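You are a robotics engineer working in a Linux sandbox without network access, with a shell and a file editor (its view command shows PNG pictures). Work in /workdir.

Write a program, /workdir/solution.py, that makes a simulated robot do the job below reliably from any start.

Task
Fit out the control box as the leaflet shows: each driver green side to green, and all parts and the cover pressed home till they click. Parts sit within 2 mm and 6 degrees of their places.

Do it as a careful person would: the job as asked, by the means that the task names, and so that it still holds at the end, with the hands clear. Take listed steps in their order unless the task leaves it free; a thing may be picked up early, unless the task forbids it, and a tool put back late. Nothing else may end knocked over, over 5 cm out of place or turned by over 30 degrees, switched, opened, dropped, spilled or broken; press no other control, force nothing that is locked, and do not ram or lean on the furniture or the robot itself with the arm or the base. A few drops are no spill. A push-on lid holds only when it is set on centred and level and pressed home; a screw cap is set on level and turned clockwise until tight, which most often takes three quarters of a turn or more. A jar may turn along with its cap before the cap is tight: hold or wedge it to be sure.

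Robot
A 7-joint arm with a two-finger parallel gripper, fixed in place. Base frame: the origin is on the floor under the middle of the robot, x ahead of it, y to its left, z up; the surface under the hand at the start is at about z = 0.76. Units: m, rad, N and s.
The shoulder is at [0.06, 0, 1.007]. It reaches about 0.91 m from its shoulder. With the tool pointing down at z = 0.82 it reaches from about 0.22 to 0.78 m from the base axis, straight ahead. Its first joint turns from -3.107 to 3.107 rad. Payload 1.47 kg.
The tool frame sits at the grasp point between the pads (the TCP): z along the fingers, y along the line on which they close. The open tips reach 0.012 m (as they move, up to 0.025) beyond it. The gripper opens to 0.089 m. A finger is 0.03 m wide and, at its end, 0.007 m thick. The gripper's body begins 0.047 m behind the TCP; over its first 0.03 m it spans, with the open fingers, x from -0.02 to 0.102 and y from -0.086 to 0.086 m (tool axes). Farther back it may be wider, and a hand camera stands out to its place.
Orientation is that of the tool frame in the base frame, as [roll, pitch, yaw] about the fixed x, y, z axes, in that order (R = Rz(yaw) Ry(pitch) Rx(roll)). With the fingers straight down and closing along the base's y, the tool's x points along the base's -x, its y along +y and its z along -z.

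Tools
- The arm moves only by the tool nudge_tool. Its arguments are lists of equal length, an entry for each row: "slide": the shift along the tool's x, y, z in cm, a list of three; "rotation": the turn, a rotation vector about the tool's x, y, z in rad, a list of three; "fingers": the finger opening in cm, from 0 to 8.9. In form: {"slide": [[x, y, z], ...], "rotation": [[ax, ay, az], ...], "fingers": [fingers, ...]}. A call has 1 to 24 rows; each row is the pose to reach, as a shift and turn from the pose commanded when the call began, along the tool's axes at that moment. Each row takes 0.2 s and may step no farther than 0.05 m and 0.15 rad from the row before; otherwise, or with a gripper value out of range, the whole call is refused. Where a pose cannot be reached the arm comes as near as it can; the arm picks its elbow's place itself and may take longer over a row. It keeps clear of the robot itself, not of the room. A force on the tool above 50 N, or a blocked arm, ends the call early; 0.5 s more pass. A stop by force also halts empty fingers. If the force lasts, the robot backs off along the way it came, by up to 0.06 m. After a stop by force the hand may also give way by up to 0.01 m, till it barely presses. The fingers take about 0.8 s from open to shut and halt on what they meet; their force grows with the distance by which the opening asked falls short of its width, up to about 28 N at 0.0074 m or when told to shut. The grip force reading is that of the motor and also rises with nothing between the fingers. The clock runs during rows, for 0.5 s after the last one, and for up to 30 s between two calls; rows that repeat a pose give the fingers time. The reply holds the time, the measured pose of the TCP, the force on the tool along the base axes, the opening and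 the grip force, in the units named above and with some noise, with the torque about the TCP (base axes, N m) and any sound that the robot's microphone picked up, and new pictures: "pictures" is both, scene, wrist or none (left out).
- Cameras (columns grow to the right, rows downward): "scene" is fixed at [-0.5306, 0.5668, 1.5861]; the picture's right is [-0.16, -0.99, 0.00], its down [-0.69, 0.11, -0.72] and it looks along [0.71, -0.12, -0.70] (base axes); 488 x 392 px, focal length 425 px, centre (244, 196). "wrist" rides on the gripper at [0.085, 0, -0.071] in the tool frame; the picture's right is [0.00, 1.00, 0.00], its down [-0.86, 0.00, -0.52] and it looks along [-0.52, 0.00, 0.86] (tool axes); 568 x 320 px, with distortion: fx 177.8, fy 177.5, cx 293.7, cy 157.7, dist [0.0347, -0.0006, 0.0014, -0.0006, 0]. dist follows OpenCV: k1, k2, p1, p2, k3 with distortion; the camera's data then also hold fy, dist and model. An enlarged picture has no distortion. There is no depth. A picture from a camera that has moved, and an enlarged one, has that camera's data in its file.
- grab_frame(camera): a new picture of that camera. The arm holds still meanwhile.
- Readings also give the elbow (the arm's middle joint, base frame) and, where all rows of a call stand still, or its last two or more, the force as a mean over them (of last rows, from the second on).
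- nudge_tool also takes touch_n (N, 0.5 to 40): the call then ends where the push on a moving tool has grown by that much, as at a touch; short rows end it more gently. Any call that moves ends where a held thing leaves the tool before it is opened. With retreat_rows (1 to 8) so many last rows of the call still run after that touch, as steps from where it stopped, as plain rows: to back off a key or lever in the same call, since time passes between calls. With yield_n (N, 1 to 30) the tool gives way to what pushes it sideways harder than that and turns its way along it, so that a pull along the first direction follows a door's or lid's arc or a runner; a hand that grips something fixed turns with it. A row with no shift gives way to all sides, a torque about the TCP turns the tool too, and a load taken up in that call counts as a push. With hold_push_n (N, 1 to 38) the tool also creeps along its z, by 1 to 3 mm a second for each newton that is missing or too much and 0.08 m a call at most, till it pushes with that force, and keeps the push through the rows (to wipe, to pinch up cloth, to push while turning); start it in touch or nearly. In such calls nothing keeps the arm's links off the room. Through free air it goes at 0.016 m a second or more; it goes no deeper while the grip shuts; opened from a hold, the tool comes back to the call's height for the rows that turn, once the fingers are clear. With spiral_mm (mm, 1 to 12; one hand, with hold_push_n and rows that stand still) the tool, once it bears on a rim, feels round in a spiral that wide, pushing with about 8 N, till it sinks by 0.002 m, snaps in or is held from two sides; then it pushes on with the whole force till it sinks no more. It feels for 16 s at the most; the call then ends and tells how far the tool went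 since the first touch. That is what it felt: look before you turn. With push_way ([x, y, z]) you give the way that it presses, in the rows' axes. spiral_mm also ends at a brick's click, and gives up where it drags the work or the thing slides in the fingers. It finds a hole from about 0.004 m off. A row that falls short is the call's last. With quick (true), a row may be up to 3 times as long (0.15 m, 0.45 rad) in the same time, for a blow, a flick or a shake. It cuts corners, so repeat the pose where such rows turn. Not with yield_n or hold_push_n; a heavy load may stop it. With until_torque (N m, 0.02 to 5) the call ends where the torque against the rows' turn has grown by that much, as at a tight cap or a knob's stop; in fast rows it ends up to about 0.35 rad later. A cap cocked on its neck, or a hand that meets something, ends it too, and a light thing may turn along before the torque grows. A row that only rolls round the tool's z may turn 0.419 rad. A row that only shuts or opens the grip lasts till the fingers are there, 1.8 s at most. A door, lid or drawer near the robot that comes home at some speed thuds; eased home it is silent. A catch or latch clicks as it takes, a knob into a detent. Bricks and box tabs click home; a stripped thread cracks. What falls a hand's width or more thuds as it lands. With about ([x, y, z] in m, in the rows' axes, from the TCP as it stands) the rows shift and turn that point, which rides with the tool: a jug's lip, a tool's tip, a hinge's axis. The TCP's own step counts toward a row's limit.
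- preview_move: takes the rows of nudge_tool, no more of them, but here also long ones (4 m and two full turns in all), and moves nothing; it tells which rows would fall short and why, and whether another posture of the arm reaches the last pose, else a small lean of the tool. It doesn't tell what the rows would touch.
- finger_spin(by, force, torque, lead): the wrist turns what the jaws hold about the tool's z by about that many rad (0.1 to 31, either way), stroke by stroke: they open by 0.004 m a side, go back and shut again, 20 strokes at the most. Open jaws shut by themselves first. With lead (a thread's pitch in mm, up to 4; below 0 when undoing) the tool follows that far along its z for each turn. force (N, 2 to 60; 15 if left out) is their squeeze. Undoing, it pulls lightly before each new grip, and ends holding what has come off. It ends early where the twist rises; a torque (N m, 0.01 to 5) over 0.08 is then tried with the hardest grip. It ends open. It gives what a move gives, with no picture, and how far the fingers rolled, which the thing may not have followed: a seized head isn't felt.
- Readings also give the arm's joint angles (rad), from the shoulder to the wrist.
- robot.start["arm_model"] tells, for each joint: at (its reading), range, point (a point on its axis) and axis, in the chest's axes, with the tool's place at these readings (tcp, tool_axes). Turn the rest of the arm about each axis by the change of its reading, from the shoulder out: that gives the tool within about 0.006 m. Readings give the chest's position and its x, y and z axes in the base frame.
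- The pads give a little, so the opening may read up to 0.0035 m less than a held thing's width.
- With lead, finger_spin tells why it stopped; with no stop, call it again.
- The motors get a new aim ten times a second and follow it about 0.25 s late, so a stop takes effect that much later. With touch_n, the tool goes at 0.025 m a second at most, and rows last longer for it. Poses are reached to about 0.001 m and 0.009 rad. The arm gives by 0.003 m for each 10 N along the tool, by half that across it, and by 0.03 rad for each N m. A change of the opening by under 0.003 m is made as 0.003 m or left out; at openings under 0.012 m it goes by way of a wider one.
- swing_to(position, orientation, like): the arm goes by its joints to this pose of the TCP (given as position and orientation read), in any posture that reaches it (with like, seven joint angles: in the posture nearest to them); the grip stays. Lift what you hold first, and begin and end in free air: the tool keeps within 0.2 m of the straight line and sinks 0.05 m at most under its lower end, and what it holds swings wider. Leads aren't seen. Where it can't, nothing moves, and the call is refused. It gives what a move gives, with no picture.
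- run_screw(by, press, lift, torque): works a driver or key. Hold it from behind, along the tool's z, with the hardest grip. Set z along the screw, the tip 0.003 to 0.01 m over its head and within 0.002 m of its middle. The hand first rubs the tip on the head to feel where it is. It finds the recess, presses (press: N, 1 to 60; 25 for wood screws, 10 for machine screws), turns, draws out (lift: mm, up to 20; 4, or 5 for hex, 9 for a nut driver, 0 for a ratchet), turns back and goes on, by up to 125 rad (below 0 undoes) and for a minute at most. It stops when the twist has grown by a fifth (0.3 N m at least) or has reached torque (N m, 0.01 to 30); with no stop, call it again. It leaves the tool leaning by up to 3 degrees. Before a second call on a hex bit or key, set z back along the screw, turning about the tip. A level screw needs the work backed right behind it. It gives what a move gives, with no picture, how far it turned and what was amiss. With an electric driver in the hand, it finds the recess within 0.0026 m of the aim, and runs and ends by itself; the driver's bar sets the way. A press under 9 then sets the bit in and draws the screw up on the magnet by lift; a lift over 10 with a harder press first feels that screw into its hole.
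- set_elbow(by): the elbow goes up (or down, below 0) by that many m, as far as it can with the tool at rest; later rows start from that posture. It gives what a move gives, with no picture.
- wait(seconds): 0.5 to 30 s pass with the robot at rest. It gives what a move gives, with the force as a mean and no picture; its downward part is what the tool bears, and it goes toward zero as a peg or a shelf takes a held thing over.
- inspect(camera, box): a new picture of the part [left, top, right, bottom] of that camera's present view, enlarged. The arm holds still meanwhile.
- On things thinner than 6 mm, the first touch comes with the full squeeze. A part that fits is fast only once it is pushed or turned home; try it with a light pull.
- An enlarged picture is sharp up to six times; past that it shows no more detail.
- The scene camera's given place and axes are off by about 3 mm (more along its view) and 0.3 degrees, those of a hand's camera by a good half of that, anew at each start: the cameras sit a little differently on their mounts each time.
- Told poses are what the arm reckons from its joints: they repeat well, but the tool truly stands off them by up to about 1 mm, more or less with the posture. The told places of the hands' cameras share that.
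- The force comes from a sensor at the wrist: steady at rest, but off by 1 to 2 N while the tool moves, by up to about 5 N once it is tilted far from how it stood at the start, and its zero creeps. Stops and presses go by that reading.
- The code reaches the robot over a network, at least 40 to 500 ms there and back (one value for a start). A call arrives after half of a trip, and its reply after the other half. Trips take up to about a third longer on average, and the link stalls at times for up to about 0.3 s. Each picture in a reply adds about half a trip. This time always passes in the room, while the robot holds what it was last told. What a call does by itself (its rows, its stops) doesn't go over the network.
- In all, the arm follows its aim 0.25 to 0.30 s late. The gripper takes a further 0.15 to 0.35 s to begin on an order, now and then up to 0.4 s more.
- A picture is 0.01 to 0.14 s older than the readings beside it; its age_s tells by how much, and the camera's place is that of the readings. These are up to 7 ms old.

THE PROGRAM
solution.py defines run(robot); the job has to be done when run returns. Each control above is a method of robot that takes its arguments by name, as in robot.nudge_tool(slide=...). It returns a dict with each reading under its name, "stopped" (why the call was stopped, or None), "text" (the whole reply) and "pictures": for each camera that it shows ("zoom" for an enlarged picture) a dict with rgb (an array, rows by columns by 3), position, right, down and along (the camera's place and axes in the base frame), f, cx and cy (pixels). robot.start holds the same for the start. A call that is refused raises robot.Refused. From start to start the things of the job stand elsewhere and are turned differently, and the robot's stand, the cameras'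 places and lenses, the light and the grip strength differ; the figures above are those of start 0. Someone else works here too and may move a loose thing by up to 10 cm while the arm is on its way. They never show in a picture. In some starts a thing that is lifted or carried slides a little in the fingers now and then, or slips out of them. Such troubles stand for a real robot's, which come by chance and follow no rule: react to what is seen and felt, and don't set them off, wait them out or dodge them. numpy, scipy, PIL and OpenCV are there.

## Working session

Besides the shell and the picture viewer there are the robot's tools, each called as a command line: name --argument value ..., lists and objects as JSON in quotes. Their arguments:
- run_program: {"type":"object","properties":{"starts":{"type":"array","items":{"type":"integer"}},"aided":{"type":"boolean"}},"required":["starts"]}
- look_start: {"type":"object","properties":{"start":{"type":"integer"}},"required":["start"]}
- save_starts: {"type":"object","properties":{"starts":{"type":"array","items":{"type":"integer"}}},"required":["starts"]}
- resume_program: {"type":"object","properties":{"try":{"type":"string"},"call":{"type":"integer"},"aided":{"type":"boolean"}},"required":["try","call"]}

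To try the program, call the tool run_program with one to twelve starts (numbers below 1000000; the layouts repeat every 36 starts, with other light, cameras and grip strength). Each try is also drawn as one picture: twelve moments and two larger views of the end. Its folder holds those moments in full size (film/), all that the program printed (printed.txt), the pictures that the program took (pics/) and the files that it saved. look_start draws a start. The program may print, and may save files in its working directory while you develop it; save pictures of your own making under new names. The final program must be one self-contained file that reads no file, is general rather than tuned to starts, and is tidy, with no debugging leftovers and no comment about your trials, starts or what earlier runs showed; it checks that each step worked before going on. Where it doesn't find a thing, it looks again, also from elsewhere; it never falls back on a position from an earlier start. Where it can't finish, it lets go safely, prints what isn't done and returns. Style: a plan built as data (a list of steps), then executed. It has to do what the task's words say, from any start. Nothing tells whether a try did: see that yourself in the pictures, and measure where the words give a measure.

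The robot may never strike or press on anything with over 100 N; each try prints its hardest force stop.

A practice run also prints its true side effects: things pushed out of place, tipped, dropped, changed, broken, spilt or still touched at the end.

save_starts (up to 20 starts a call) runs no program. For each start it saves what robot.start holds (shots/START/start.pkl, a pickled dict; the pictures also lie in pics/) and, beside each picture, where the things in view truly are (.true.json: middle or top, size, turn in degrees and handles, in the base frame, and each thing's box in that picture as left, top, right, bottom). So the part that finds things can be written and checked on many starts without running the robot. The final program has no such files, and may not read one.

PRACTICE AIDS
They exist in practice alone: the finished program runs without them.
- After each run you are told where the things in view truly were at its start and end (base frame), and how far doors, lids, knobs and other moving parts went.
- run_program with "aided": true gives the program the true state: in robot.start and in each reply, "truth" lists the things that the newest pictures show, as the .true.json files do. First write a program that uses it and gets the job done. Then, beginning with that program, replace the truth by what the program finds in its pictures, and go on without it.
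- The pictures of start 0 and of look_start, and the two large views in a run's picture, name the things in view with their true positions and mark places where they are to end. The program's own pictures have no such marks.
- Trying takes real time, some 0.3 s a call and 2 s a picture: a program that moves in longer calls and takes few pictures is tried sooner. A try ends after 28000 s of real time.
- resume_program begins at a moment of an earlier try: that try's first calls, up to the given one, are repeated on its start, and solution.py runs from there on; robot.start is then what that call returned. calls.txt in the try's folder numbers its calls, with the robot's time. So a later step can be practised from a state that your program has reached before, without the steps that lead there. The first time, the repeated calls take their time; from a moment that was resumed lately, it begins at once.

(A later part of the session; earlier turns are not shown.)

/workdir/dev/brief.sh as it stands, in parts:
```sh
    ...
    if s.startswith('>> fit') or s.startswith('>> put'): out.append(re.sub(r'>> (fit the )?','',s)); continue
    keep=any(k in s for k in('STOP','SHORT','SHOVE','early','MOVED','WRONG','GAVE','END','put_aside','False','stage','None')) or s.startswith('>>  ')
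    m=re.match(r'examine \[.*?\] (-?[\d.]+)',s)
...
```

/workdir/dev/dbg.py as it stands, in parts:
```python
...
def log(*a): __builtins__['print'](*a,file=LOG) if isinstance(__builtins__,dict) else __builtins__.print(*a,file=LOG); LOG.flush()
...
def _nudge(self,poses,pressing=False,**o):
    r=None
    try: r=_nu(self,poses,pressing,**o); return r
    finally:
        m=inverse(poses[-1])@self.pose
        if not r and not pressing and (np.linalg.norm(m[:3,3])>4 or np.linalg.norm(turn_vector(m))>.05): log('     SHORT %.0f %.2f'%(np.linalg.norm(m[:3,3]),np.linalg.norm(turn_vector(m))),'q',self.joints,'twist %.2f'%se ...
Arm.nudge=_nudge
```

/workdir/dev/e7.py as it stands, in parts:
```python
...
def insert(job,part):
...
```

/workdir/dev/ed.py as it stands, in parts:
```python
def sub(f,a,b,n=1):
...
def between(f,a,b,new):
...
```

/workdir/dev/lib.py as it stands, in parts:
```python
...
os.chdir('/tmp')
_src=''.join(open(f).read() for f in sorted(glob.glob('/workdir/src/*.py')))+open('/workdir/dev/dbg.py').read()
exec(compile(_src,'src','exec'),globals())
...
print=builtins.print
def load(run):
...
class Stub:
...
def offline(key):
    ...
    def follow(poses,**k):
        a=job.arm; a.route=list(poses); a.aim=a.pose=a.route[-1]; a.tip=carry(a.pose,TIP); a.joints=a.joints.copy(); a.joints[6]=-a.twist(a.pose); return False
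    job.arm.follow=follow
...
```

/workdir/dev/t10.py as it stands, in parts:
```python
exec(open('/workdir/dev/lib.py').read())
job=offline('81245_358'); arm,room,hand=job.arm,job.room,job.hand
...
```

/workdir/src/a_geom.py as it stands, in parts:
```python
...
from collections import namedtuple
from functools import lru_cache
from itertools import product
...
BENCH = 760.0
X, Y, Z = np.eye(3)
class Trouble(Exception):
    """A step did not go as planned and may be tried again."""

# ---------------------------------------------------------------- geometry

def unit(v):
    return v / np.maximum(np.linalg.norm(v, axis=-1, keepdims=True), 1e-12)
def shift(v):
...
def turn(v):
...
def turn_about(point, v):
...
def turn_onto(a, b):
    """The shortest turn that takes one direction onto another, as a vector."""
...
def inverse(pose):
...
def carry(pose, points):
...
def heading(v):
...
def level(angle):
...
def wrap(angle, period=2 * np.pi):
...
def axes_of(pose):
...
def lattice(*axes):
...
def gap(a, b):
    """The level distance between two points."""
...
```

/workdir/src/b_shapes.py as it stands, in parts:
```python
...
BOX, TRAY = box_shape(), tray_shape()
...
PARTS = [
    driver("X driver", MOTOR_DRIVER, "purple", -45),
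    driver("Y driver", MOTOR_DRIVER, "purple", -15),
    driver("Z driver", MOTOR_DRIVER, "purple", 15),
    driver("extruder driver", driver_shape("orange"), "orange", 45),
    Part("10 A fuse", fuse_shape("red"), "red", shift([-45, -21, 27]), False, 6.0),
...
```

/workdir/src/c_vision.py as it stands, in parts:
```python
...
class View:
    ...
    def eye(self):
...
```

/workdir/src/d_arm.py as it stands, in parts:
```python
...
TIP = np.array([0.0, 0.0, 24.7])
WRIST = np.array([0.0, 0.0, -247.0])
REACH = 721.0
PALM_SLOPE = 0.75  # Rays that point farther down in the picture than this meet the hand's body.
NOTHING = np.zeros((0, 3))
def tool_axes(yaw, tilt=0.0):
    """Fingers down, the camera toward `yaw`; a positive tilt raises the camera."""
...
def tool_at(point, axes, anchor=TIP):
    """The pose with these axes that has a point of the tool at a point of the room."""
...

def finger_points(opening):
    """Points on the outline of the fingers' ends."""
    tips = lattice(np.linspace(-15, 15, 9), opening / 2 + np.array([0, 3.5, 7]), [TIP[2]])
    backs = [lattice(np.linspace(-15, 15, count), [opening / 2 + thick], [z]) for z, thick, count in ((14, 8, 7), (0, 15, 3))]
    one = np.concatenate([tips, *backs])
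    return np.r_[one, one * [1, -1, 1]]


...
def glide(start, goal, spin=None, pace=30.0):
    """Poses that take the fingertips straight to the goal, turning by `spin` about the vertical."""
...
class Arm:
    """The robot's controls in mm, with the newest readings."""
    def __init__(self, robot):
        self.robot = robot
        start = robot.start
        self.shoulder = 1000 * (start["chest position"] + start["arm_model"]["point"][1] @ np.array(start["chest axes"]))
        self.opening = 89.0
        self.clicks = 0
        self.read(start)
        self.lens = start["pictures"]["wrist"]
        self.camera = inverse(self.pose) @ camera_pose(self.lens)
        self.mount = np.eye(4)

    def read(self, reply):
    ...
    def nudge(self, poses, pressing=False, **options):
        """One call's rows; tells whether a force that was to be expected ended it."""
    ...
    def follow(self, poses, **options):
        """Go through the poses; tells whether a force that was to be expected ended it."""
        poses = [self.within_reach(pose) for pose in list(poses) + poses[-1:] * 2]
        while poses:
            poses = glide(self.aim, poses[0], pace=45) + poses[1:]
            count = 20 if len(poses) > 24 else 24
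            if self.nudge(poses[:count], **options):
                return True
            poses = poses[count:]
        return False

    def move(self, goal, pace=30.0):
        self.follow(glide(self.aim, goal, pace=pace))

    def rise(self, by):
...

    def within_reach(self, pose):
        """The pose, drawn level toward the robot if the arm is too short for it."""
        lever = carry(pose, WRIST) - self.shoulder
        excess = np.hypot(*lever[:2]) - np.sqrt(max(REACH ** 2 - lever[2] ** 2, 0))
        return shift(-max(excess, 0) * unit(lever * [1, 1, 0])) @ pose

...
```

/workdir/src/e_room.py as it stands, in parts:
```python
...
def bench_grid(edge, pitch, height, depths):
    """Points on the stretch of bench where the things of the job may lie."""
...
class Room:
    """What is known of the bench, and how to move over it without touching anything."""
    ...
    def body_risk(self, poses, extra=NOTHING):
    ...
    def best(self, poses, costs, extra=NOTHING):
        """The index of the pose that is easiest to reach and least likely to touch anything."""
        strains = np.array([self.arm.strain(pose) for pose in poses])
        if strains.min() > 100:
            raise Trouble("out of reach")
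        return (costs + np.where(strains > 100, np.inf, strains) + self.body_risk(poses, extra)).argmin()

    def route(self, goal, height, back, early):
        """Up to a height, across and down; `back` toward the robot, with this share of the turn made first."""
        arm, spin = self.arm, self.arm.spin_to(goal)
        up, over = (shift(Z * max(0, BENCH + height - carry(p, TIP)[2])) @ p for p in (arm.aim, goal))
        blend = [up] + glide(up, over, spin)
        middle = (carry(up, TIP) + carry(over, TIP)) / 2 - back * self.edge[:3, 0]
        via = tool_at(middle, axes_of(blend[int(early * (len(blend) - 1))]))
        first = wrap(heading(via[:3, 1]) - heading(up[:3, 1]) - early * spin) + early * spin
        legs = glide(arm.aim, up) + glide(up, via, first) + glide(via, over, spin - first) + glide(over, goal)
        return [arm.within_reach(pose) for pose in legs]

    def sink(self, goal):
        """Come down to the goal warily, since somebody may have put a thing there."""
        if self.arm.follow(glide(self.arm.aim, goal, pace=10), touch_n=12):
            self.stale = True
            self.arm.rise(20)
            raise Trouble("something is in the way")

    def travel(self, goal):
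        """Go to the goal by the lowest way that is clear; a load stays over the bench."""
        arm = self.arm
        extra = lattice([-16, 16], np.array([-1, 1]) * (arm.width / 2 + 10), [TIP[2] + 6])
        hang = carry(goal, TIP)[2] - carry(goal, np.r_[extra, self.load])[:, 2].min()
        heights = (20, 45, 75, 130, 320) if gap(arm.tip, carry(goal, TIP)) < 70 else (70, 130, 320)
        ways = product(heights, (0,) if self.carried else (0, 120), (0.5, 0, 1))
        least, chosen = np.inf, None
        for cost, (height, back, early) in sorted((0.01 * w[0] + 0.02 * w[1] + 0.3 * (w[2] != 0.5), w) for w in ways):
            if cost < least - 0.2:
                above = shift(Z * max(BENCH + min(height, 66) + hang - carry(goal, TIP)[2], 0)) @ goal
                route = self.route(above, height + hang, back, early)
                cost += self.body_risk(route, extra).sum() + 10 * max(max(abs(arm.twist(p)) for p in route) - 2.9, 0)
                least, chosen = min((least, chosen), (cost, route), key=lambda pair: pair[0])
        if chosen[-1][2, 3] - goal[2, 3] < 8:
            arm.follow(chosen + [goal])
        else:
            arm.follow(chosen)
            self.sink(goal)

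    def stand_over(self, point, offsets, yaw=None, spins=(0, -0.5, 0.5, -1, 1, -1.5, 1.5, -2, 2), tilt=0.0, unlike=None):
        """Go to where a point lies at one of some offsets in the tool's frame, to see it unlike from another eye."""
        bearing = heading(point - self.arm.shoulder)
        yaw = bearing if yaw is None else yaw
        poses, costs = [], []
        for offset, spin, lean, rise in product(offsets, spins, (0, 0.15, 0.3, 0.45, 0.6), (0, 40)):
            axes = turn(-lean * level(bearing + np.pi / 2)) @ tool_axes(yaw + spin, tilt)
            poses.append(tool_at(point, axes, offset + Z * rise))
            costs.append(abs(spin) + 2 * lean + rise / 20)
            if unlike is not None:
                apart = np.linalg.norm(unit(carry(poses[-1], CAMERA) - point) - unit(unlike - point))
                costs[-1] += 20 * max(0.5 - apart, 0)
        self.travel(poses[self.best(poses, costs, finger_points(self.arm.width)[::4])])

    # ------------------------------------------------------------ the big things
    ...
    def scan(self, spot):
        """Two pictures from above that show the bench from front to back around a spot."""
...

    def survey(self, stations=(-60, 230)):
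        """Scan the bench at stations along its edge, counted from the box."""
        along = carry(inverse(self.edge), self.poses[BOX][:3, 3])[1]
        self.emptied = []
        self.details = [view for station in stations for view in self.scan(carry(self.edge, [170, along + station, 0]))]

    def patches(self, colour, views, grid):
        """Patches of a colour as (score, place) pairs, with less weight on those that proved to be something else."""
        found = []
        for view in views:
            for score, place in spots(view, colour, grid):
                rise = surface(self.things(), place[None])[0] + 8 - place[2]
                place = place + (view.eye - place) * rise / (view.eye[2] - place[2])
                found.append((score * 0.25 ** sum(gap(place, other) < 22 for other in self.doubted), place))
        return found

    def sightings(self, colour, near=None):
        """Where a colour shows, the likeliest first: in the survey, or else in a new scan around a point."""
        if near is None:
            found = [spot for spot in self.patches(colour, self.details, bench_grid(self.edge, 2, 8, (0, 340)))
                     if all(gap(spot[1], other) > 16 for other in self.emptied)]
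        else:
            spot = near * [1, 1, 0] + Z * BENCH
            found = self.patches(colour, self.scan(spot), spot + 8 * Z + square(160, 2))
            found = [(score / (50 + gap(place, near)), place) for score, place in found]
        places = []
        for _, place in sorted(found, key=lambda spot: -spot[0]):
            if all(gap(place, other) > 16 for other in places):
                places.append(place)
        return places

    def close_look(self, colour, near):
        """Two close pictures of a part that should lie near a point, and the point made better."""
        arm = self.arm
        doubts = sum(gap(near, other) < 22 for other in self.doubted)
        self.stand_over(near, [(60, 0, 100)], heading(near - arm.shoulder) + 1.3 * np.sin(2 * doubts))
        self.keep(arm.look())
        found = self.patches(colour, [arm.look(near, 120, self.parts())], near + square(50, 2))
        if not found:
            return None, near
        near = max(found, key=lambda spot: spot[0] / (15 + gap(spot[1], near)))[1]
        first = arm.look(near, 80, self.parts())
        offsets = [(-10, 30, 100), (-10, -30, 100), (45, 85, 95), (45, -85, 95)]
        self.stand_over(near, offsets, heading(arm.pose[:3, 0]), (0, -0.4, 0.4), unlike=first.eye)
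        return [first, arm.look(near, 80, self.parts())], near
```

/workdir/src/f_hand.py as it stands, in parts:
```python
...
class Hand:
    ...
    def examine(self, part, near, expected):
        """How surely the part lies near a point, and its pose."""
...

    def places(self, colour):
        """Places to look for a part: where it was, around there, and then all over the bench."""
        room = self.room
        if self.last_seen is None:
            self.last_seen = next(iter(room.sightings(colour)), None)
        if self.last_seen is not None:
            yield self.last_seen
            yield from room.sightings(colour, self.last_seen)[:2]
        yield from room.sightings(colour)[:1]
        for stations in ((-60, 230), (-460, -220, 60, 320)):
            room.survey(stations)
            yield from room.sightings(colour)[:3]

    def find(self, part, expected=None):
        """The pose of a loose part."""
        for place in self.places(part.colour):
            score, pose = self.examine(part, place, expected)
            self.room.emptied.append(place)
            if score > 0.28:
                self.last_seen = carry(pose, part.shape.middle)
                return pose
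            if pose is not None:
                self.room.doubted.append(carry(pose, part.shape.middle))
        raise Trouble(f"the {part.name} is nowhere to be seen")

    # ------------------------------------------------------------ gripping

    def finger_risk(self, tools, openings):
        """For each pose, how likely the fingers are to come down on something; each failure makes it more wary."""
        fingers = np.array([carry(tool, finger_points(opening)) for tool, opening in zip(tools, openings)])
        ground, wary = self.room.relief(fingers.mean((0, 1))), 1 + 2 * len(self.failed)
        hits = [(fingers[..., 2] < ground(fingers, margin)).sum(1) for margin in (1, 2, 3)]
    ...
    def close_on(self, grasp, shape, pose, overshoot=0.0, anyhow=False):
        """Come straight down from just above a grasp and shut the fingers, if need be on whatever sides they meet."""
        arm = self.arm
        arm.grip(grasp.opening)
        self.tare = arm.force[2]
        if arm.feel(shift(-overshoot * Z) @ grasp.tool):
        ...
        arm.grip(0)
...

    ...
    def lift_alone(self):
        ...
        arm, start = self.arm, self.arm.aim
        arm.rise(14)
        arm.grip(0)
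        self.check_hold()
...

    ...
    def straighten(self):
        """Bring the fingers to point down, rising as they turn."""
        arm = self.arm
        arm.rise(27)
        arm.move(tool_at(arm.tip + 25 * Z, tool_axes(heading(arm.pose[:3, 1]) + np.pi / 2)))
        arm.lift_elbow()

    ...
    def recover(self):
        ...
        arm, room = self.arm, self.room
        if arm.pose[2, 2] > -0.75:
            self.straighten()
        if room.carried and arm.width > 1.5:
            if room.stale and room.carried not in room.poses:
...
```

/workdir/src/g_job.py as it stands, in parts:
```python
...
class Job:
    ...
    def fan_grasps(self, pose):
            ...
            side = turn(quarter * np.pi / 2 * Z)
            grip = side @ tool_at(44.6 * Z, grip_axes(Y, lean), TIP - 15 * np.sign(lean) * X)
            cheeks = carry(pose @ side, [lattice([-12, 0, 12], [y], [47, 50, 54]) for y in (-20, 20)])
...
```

View /tmp/m.png

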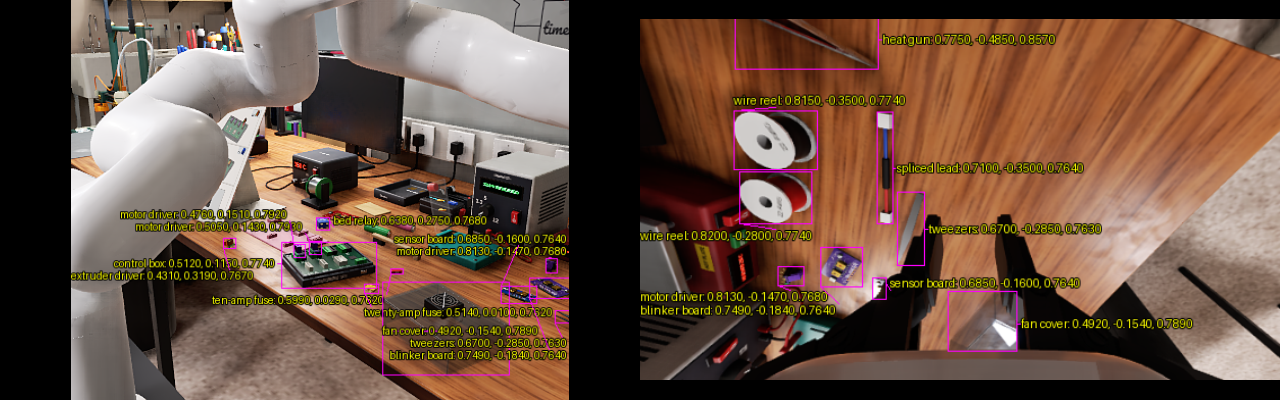

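```bash
cd /workdir && cp -r src old/src_ctx5b && python3 - <<'E'
import sys; sys.path.insert(0,'dev')
from ed import *
# ---- arm
sub('d_arm.py','''REACH = 721.0
''','''WRIST_OFFSET = 76.0
REACH = 645.0
''')
sub('d_arm.py','''        self.shoulder = 1000 * (start["chest position"] + start["arm_model"]["point"][1] @ np.array(start["chest axes"]))
''','''        model, chest = start["arm_model"], np.array(start["chest axes"])
        self.hinges = 1000 * (start["chest position"] + model["point"] @ chest), model["axis"] @ chest
        self.shoulder = self.hinges[0][1]
''')
sub('d_arm.py','''        self.lens = start["pictures"]["wrist"]
''','''        self.first_pose, self.first_joints = self.pose, self.joints
        self.lens = start["pictures"]["wrist"]
''')
between('d_arm.py','''        poses = [self.within_reach(pose) for pose in list(poses)''','''    def move(self''','''        poses = [self.within_reach(pose) for pose in list(poses) + poses[-1:] * 2]
        while poses:
            rows = [row for a, b in zip([self.aim] + poses, poses[:30]) for row in glide(a, b, pace=45)] + poses[30:]
            count = 20 if len(rows) > 24 else 24
            if self.nudge(rows[:count], **options):
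                return True
            poses = rows[count:]
        return False

''')
between('d_arm.py','''    def within_reach''',None,'''    # ------------------------------------------------------------ reach and posture

    def wrist(self, pose):
        """Where the wrist joint would be, counted from the shoulder, and how far the tool would be twisted on it."""
        lever = carry(pose, WRIST) - self.shoulder
        x, y, _ = (unit(lever * [1, 1, 0]) - 0.45 * Z) @ pose[:3, :3]
        twist = np.arctan2(y, x)
        return lever - WRIST_OFFSET * pose[:3, :3] @ level(twist), twist

    def within_reach(self, pose):
        """The pose, drawn level toward the robot if the arm is too short for it."""
        lever = self.wrist(pose)[0]
        excess = np.hypot(*lever[:2]) - np.sqrt(max(REACH ** 2 - lever[2] ** 2, 0))
        return shift(-max(excess, 0) * unit(lever * [1, 1, 0])) @ pose

    def strain(self, pose):
        """A cost for stretching the arm and twisting the wrist; over 100 where it can't be done."""
        lever, twist = self.wrist(pose)
        slack = REACH - np.linalg.norm(lever)
        return max(31 - slack, 0) / 12 + 100 * max(3 - slack, 0) + 0.08 * twist ** 2 + 10 * max(abs(twist) - 2.5, 0)

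    def spin_to(self, goal):
        """The turn about the vertical that reaches the goal without running the wrist into its stop."""
        (here, now), (there, then) = self.wrist(self.pose), self.wrist(goal)
        if abs(now + self.joints[6]) > 4.5:
            now -= 2 * np.pi * np.sign(now)
        return then - now + wrap(heading(there) - heading(here))

    def pose_at(self, joints):
        pose = self.first_pose
        for point, axis, angle in reversed(list(zip(*self.hinges, joints - self.first_joints))):
            pose = turn_about(point, angle * axis) @ pose
        return pose

    def untangle(self):
        """If the shoulder or the wrist has turned over, draw the hand back and up and set them right."""
        base, roll, bend = self.joints[[0, 4, 5]]
        bearing = heading(self.wrist(self.pose)[0])
        if abs(wrap(base - bearing)) < 1.7 and abs(roll) < (1.4 if bend < 0 else 2.7):
            return
        for reach, height in ((gap(self.tip, self.shoulder) - 30, 100), (430, 300)):
            point = self.shoulder * [1, 1, 0] + reach * level(heading(self.tip - self.shoulder))
            with suppress(Trouble):
                self.move(tool_at(point + Z * max(BENCH + height, self.tip[2]), axes_of(self.pose)))
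        usual = np.array([bearing, 0.1, 0, 1.4, 0, 1.64, 0])
        for joints in np.linspace(self.joints, usual, 2 + int(np.abs(usual - self.joints).max() / 0.4))[1:]:
            pose = self.pose_at(joints)
            if self.read(self.robot.swing_to(position=(pose[:3, 3] / 1000).tolist(), like=joints.tolist(),
                                             orientation=Rotation.from_matrix(pose[:3, :3]).as_euler("xyz").tolist())):
                raise Trouble("the arm was stopped")
''')
sub('a_geom.py','''from functools import''','''from contextlib import suppress
from functools import''')
sub('d_arm.py','''def finger_points(''','''def tilt_of(pose):
    return np.arccos(np.clip(-pose[2, 2], -1, 1))


def finger_points(''')
# ---- routes
between('e_room.py','''    def route(self''','''    def sink(self''','''    def aloft(self, pose, height, inward, upright):
        """The pose raised to a height; if asked, also away from the bench's edge, and with the fingers straight down."""
        tip = carry(pose, TIP)
        tip += Z * max(BENCH + height - tip[2], 0) + inward * np.clip(125 - self.depth(tip), 0, 75) * self.edge[:3, 0]
        return tool_at(tip, turn(upright * turn_onto(pose[:3, 2], -Z)) @ axes_of(pose))

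    def route(self, up, over, spin, back, early, extra):
        """A way from one raised pose to another that climbs only where it must, and the cost of its climbing.

        It bends by `back` toward the robot, and makes the share `early` of its turn in its first half.
        """
        blend = [up] + glide(up, over, spin)
        middle = (carry(up, TIP) + carry(over, TIP)) / 2 - back * self.edge[:3, 0]
        via = tool_at(middle, axes_of(blend[int(early * (len(blend) - 1))]))
        first = wrap(heading(via[:3, 1]) - heading(up[:3, 1]) - early * spin) + early * spin
        way, lifts = [up] + glide(up, via, first) + glide(via, over, spin - first), np.arange(0, 280, 25)
        table = [[self.arm.within_reach(shift(lift * Z) @ pose) for lift in lifts] for pose in way]
        levels = np.array([(self.body_risk(row, extra) + lifts / 80).argmin() if risk > 0.3 else 0
                           for row, risk in zip(table, self.body_risk([row[0] for row in table], extra))])
        apart = np.abs(np.arange(len(way)) - np.arange(len(way))[:, None])
        levels = (levels - np.maximum(apart - 1, 0)).max(1)
        return [row[k] for row, k in zip(table, levels)], lifts[levels].mean() / 50

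''')
between('e_room.py','''    def travel(self''','''    def stand_over''','''    def travel(self, goal):
        """Go to the goal by the lowest way that is clear; a load is kept over the bench, where it could be found again."""
        arm = self.arm
        arm.untangle()
        extra = lattice([-16, 16], np.array([-1, 1]) * (arm.width / 2 + 10), [TIP[2] + 6])
        hang = carry(goal, TIP)[2] - carry(goal, np.r_[extra, self.load])[:, 2].min()
        far, spin = gap(arm.tip, carry(goal, TIP)) > 70, arm.spin_to(goal)
        height = hang + (70 if far else 14)
        # Turning while the hand leans much can turn the wrist over.
        hazard = 6 * max(tilt_of(arm.pose) - 0.3, tilt_of(goal) - 0.3, 0) * min(abs(spin) + far, 1.5)
        ways = product((0,) if self.carried else (0, 120), (0.5, 0, 1), {0, far and bool(self.carried)}, {0, hazard > 0.3})
        least = np.inf
        for cost, (back, early, inward, upright) in sorted(
                (0.02 * w[0] + 0.3 * (w[1] != 0.5) - 1.5 * w[2] - hazard * w[3], w) for w in ways):
            if cost < least - 0.2:
                ends = [self.aloft(pose, height, inward, upright) for pose in (arm.aim, goal)]
                way, climb = self.route(*ends, spin, back, early, extra)
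                way, descent = glide(arm.aim, way[0], pace=20) + way[1:], glide(way[-1], goal, pace=20)
                twist = max(abs(arm.wrist(pose)[1]) for pose in way)
                cost += climb + self.body_risk(way + descent, extra).sum() + 10 * max(twist - 2.9, 0)
                if cost < least:
                    least, chosen = cost, way + [pose for pose in descent if carry(pose, TIP)[2] > BENCH + hang + 60]
        if chosen[-1][2, 3] - goal[2, 3] < 8:
            arm.follow(chosen + glide(chosen[-1], goal, pace=20))
        else:
            arm.follow(chosen)
            self.sink(goal)

''')
sub('e_room.py','''        """Go to where a point lies at one of some offsets in the tool's frame, to see it unlike from another eye."""''','''        """Go to where a point lies at one of some offsets in the tool's frame, to see it unlike from another eye."""''')
sub('e_room.py','(0, 0.15, 0.3, 0.45, 0.6), (0, 40)):','(0, 0.15, 0.3, 0.45, 0.6), (0, 40, 90)):')
sub('e_room.py','''        self.travel(poses[self.best(poses, costs, finger_points(self.arm.width)[::4])])
''','''        fingers = finger_points(self.arm.width)[::4]
        pose = poses[self.best(poses, costs, fingers)]
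        if self.body_risk([pose], fingers)[0] > 10:
            raise NoRoom("the hand has no room to look")
        self.travel(pose)
''')
sub('e_room.py','''raise Trouble("out of reach")''','''raise NoRoom("out of reach")''')
sub('a_geom.py','''

# ---------------------------------------------------------------- geometry''','''

class NoRoom(Trouble):
    """The hand can't get to a place."""


# ---------------------------------------------------------------- geometry''')
sub('e_room.py','''        arm = self.arm
        for bearing in (0, 0.6, -0.6):''','''        arm = self.arm
        arm.untangle()
        for bearing in (0, 0.6, -0.6):''')
between('e_room.py','''    def survey(self''','''    def patches(''','''    def survey(self, stations=(-60, 230), depths=(170,)):
        """Scan the bench at stations along its edge, counted from the box, and at depths behind the edge."""
        along = carry(inverse(self.edge), self.poses[BOX][:3, 3])[1]
        self.emptied, self.details = [], []
        for depth, station in product(depths, stations):
            spot = carry(self.edge, [depth, along + station, 0])
            if gap(spot, self.arm.shoulder) < 950:
                with suppress(NoRoom):
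                    self.details += self.scan(spot)

''')
sub('e_room.py','''            found = [spot for spot in self.patches(colour, self.details, bench_grid(self.edge, 2, 8, (0, 340)))
                     if all(gap(spot[1], other) > 16 for other in self.emptied)]
''','''            found = [(score * np.interp(self.depth(place), (280, 360), (1, 0.4)), place)
                     for score, place in self.patches(colour, self.details, bench_grid(self.edge, 2, 8, (0, 560)))
                     if all(gap(place, other) > 16 for other in self.emptied)]
''')
sub('e_room.py','''            if all(gap(place, other) > 16 for other in places):''','''            if gap(place, self.arm.shoulder) < 880 and all(gap(place, other) > 16 for other in places):''')
sub('e_room.py','''0.25 ** sum(gap(place, other) < 22 for other in self.doubted), place))''','''0.3 ** self.doubts(place), place))''')
sub('e_room.py','''        doubts = sum(gap(near, other) < 22 for other in self.doubted)
        self.stand_over(near, [(60, 0, 100)], heading(near - arm.shoulder) + 1.3 * np.sin(2 * doubts))''','''        self.stand_over(near, [(60, 0, 100)], heading(near - arm.shoulder) + 1.3 * np.sin(2 * self.doubts(near)))''')
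sub('e_room.py','''    def patches(''','''    def doubts(self, place):
        """How often something near this place has proved not to be the part that was sought."""
        return sum(gap(place, other) < 30 for other in self.doubted)

    def patches(''')
# ---- hand
between('f_hand.py','''    def places(self''','''    # ------------------------------------------------------------ gripping''','''    def places(self, colour):
        """Places to look for a part: where it was, around there, and then all over the bench."""
        room = self.room
        for place in room.sightings(colour)[:3] if self.last_seen is None else [self.last_seen]:
            yield place
            if self.last_seen is not None or not room.doubts(place):
                with suppress(NoRoom):
                    yield from room.sightings(colour, place)[:2]
        self.last_seen = None
        for stations, depths, count in (((-60, 230), (170,), 2), ((320, 60, -220, -460), (170, 410), 6)):
            room.survey(stations, depths)
            for _ in range(count):
                yield from room.sightings(colour)[:1]

    def find(self, part, expected=None):
        """The pose of a loose part."""
        for place in self.places(part.colour):
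            try:
                score, pose = self.examine(part, place, expected)
            except NoRoom:
                score, pose = 0, shift(place)
            self.room.emptied.append(place)
            if score > 0.28:
                self.last_seen = carry(pose, part.shape.middle)
                return pose
            if pose is not None:
                self.room.doubted.append(place)
        raise Trouble(f"the {part.name} is nowhere to be seen")

''')
sub('f_hand.py','''        arm.rise(27)
        arm.move(tool_at(arm.tip + 25 * Z, tool_axes(heading(arm.pose[:3, 1]) + np.pi / 2)))''','''        arm.rise(14)
        arm.move(tool_at(arm.tip + 2 * Z, tool_axes(heading(arm.pose[:3, 1]) + np.pi / 2)))''')
sub('f_hand.py','''"""Bring the fingers to point down, rising as they turn."""''','''"""Lift the hand a little and bring the fingers to point down."""''')
sub('f_hand.py','''        if arm.pose[2, 2] > -0.75:
            self.straighten()
''','''        if tilt_of(arm.pose) > 0.9:
            self.straighten()
''')
sub('g_job.py','TIP - 15 * np.sign(lean) * X','TIP + 15 * np.sign(lean) * X')
sub('dev/dbg.py',"'twist %.2f'%self.twist(self.pose)","'twist %.2f'%self.wrist(self.pose)[1]")
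sub('dev/dbg.py',"if not r and not pressing and","if r is not True and not pressing and self.width>0.5*(self.opening==0) and")
sub('dev/lib.py','-a.twist(a.pose)','-a.wrist(a.pose)[1]')
E
cat >> dev/dbg.py <<'E'
_un=Arm.untangle
def _unt(self):
    q=self.joints.copy(); _un(self)
    if np.abs(q-self.joints).max()>.01: log('     UNTANGLE',q,'->',self.joints)
Arm.untangle=_unt
_tr=Room.travel; _fo=Arm.follow; HI=[0]
def _trav(self,goal):
    if not self.carried: return _tr(self,goal)
    HI[0]=0; t=time.process_time()
    try: _tr(self,goal)
    finally:
        if HI[0]>110: log('     carried up to %.0f cpu %.1f'%(HI[0],time.process_time()-t))
def _fol(self,poses,**k):
    HI[0]=max([HI[0]]+[carry(p,TIP)[2]-BENCH for p in poses]); return _fo(self,poses,**k)
Room.travel=_trav; Arm.follow=_fol
E
sed -i "s/'STOP','SHORT'/'STOP','UNTANGLE','carried up','SHORT'/" dev/brief.sh
grep -n "twist(\|bearing(" src/*.py dev/dbg.py
cat > /tmp/a.py <<'E'
exec(open('/workdir/dev/lib.py').read())
import pickle
s=pickle.load(open('/workdir/shots/8/start.pkl','rb'))
Stub.start=s
a=Arm(Stub())
for q in ([-0.95,1.33,0.21,0.39,-2.61,-1.19,1.77],[0.05,0.8,0.21,0.44,-0.16,1.9,0.05],[0.63,0.17,-0.09,2.23,0.02,0.48,2.19],[0,0.1,0,1.4,0,1.64,0]):
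    p=a.pose_at(np.array(q)); w=a.wrist(p); print(carry(p,TIP).round(),np.linalg.norm(w[0]).round(),w[1].round(2))
# routes, start 6 Z driver
import re
t=open('/workdir/runs/027_start6/log.txt').read(); key=re.search(r'fit the Z.*\n== ck (\S+)',t).group(1)
job=offline(key); arm,room,hand=job.arm,job.room,job.hand
arm.untangle=lambda:None; room.sink=lambda g: print('sink from',arm.tip.round(),'to',carry(g,TIP).round())
room.carried=PARTS[0].shape; room.load=lattice([-8,8],[-10,10],[10,28]); arm.width=20
for start,goal in ((tool_at(np.array([643,179,775.]),tool_axes(2.5)),tool_at(np.array([454,-400,777.]),tool_axes(.3))),
   (tool_at(np.array([614,202,785.]),tool_axes(.2,.75)),tool_at(np.array([454,-400,787.]),tool_axes(.3+np.pi,.75)))):
    arm.follow([start]); t0=time.process_time(); room.travel(goal); print('cpu %.2f'%(time.process_time()-t0))
    print(np.array([[*carry(p,TIP)-[0,0,760],100*tilt_of(p),100*arm.wrist(p)[1]] for p in arm.route[::2]]).round().astype(int).T)
E
python3 /tmp/a.py
```

```text
[ 599. -392.  844.] 506.0 1.61
[ 679.   64. 1089.] 649.0 -0.01
[518. 273. 844.] 398.0 -2.21
[ 554.   -1. 1123.] 570.0 -0.0
sink from [ 517. -400.  836.] to [ 454. -400.  777.]
cpu 0.02
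[[ 643  643  637  626  614  603  591  580  569  557  546  534  523]
 [ 179  179  153  100   47   -5  -58 -110 -163 -216 -268 -321 -374]
 [  30   61   76   76   76   76   76   76   76   76   76   76   76]
 [   0    0    0    0    0    0    0    0    0    0    0    0    0]
 [ 220  220  214  202  191  181  171  161  151  141  130  120  108]]
sink from [ 503. -392.  845.] to [ 454. -400.  787.]
cpu 0.25
[[ 614  614  610  602  594  586  578  570  562  554  547  539  532  524  503]
 [ 202  202  177  127   77   26  -24  -74 -122 -168 -215 -261 -307 -354 -392]
 [  40   70   85   85   85   85   85   85   85   85   85   85   85   85   85]
 [  75   75   75   75   75   75   75   75   75   75   75   75   75   75   75]
 [ -49  -49  -72 -106 -129 -147 -161 -172 -183 -193 -202 -212 -221 -231 -242]]
```

```bash
cd /workdir; ls; wc -l src/*; cat /tmp/a.py
```

```text
__pycache__
ck
dev
old
pics
runs
shots
solution.py
src
start0
  176 src/a_geom.py
   67 src/b_shapes.py
  382 src/c_vision.py
  234 src/d_arm.py
  287 src/e_room.py
  420 src/f_hand.py
  211 src/g_job.py
   39 src/z_main.py
 1816 total
exec(open('/workdir/dev/lib.py').read())
import pickle
s=pickle.load(open('/workdir/shots/8/start.pkl','rb'))
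Stub.start=s
a=Arm(Stub())
for q in ([-0.95,1.33,0.21,0.39,-2.61,-1.19,1.77],[0.05,0.8,0.21,0.44,-0.16,1.9,0.05],[0.63,0.17,-0.09,2.23,0.02,0.48,2.19],[0,0.1,0,1.4,0,1.64,0]):
    p=a.pose_at(np.array(q)); w=a.wrist(p); print(carry(p,TIP).round(),np.linalg.norm(w[0]).round(),w[1].round(2))
# routes, start 6 Z driver
import re
t=open('/workdir/runs/027_start6/log.txt').read(); key=re.search(r'fit the Z.*\n== ck (\S+)',t).group(1)
job=offline(key); arm,room,hand=job.arm,job.room,job.hand
arm.untangle=lambda:None; room.sink=lambda g: print('sink from',arm.tip.round(),'to',carry(g,TIP).round())
room.carried=PARTS[0].shape; room.load=lattice([-8,8],[-10,10],[10,28]); arm.width=20
for start,goal in ((tool_at(np.array([643,179,775.]),tool_axes(2.5)),tool_at(np.array([454,-400,777.]),tool_axes(.3))),
   (tool_at(np.array([614,202,785.]),tool_axes(.2,.75)),tool_at(np.array([454,-400,787.]),tool_axes(.3+np.pi,.75)))):
    arm.follow([start]); t0=time.process_time(); room.travel(goal); print('cpu %.2f'%(time.process_time()-t0))
    print(np.array([[*carry(p,TIP)-[0,0,760],100*tilt_of(p),100*arm.wrist(p)[1]] for p in arm.route[::2]]).round().astype(int).T)
```

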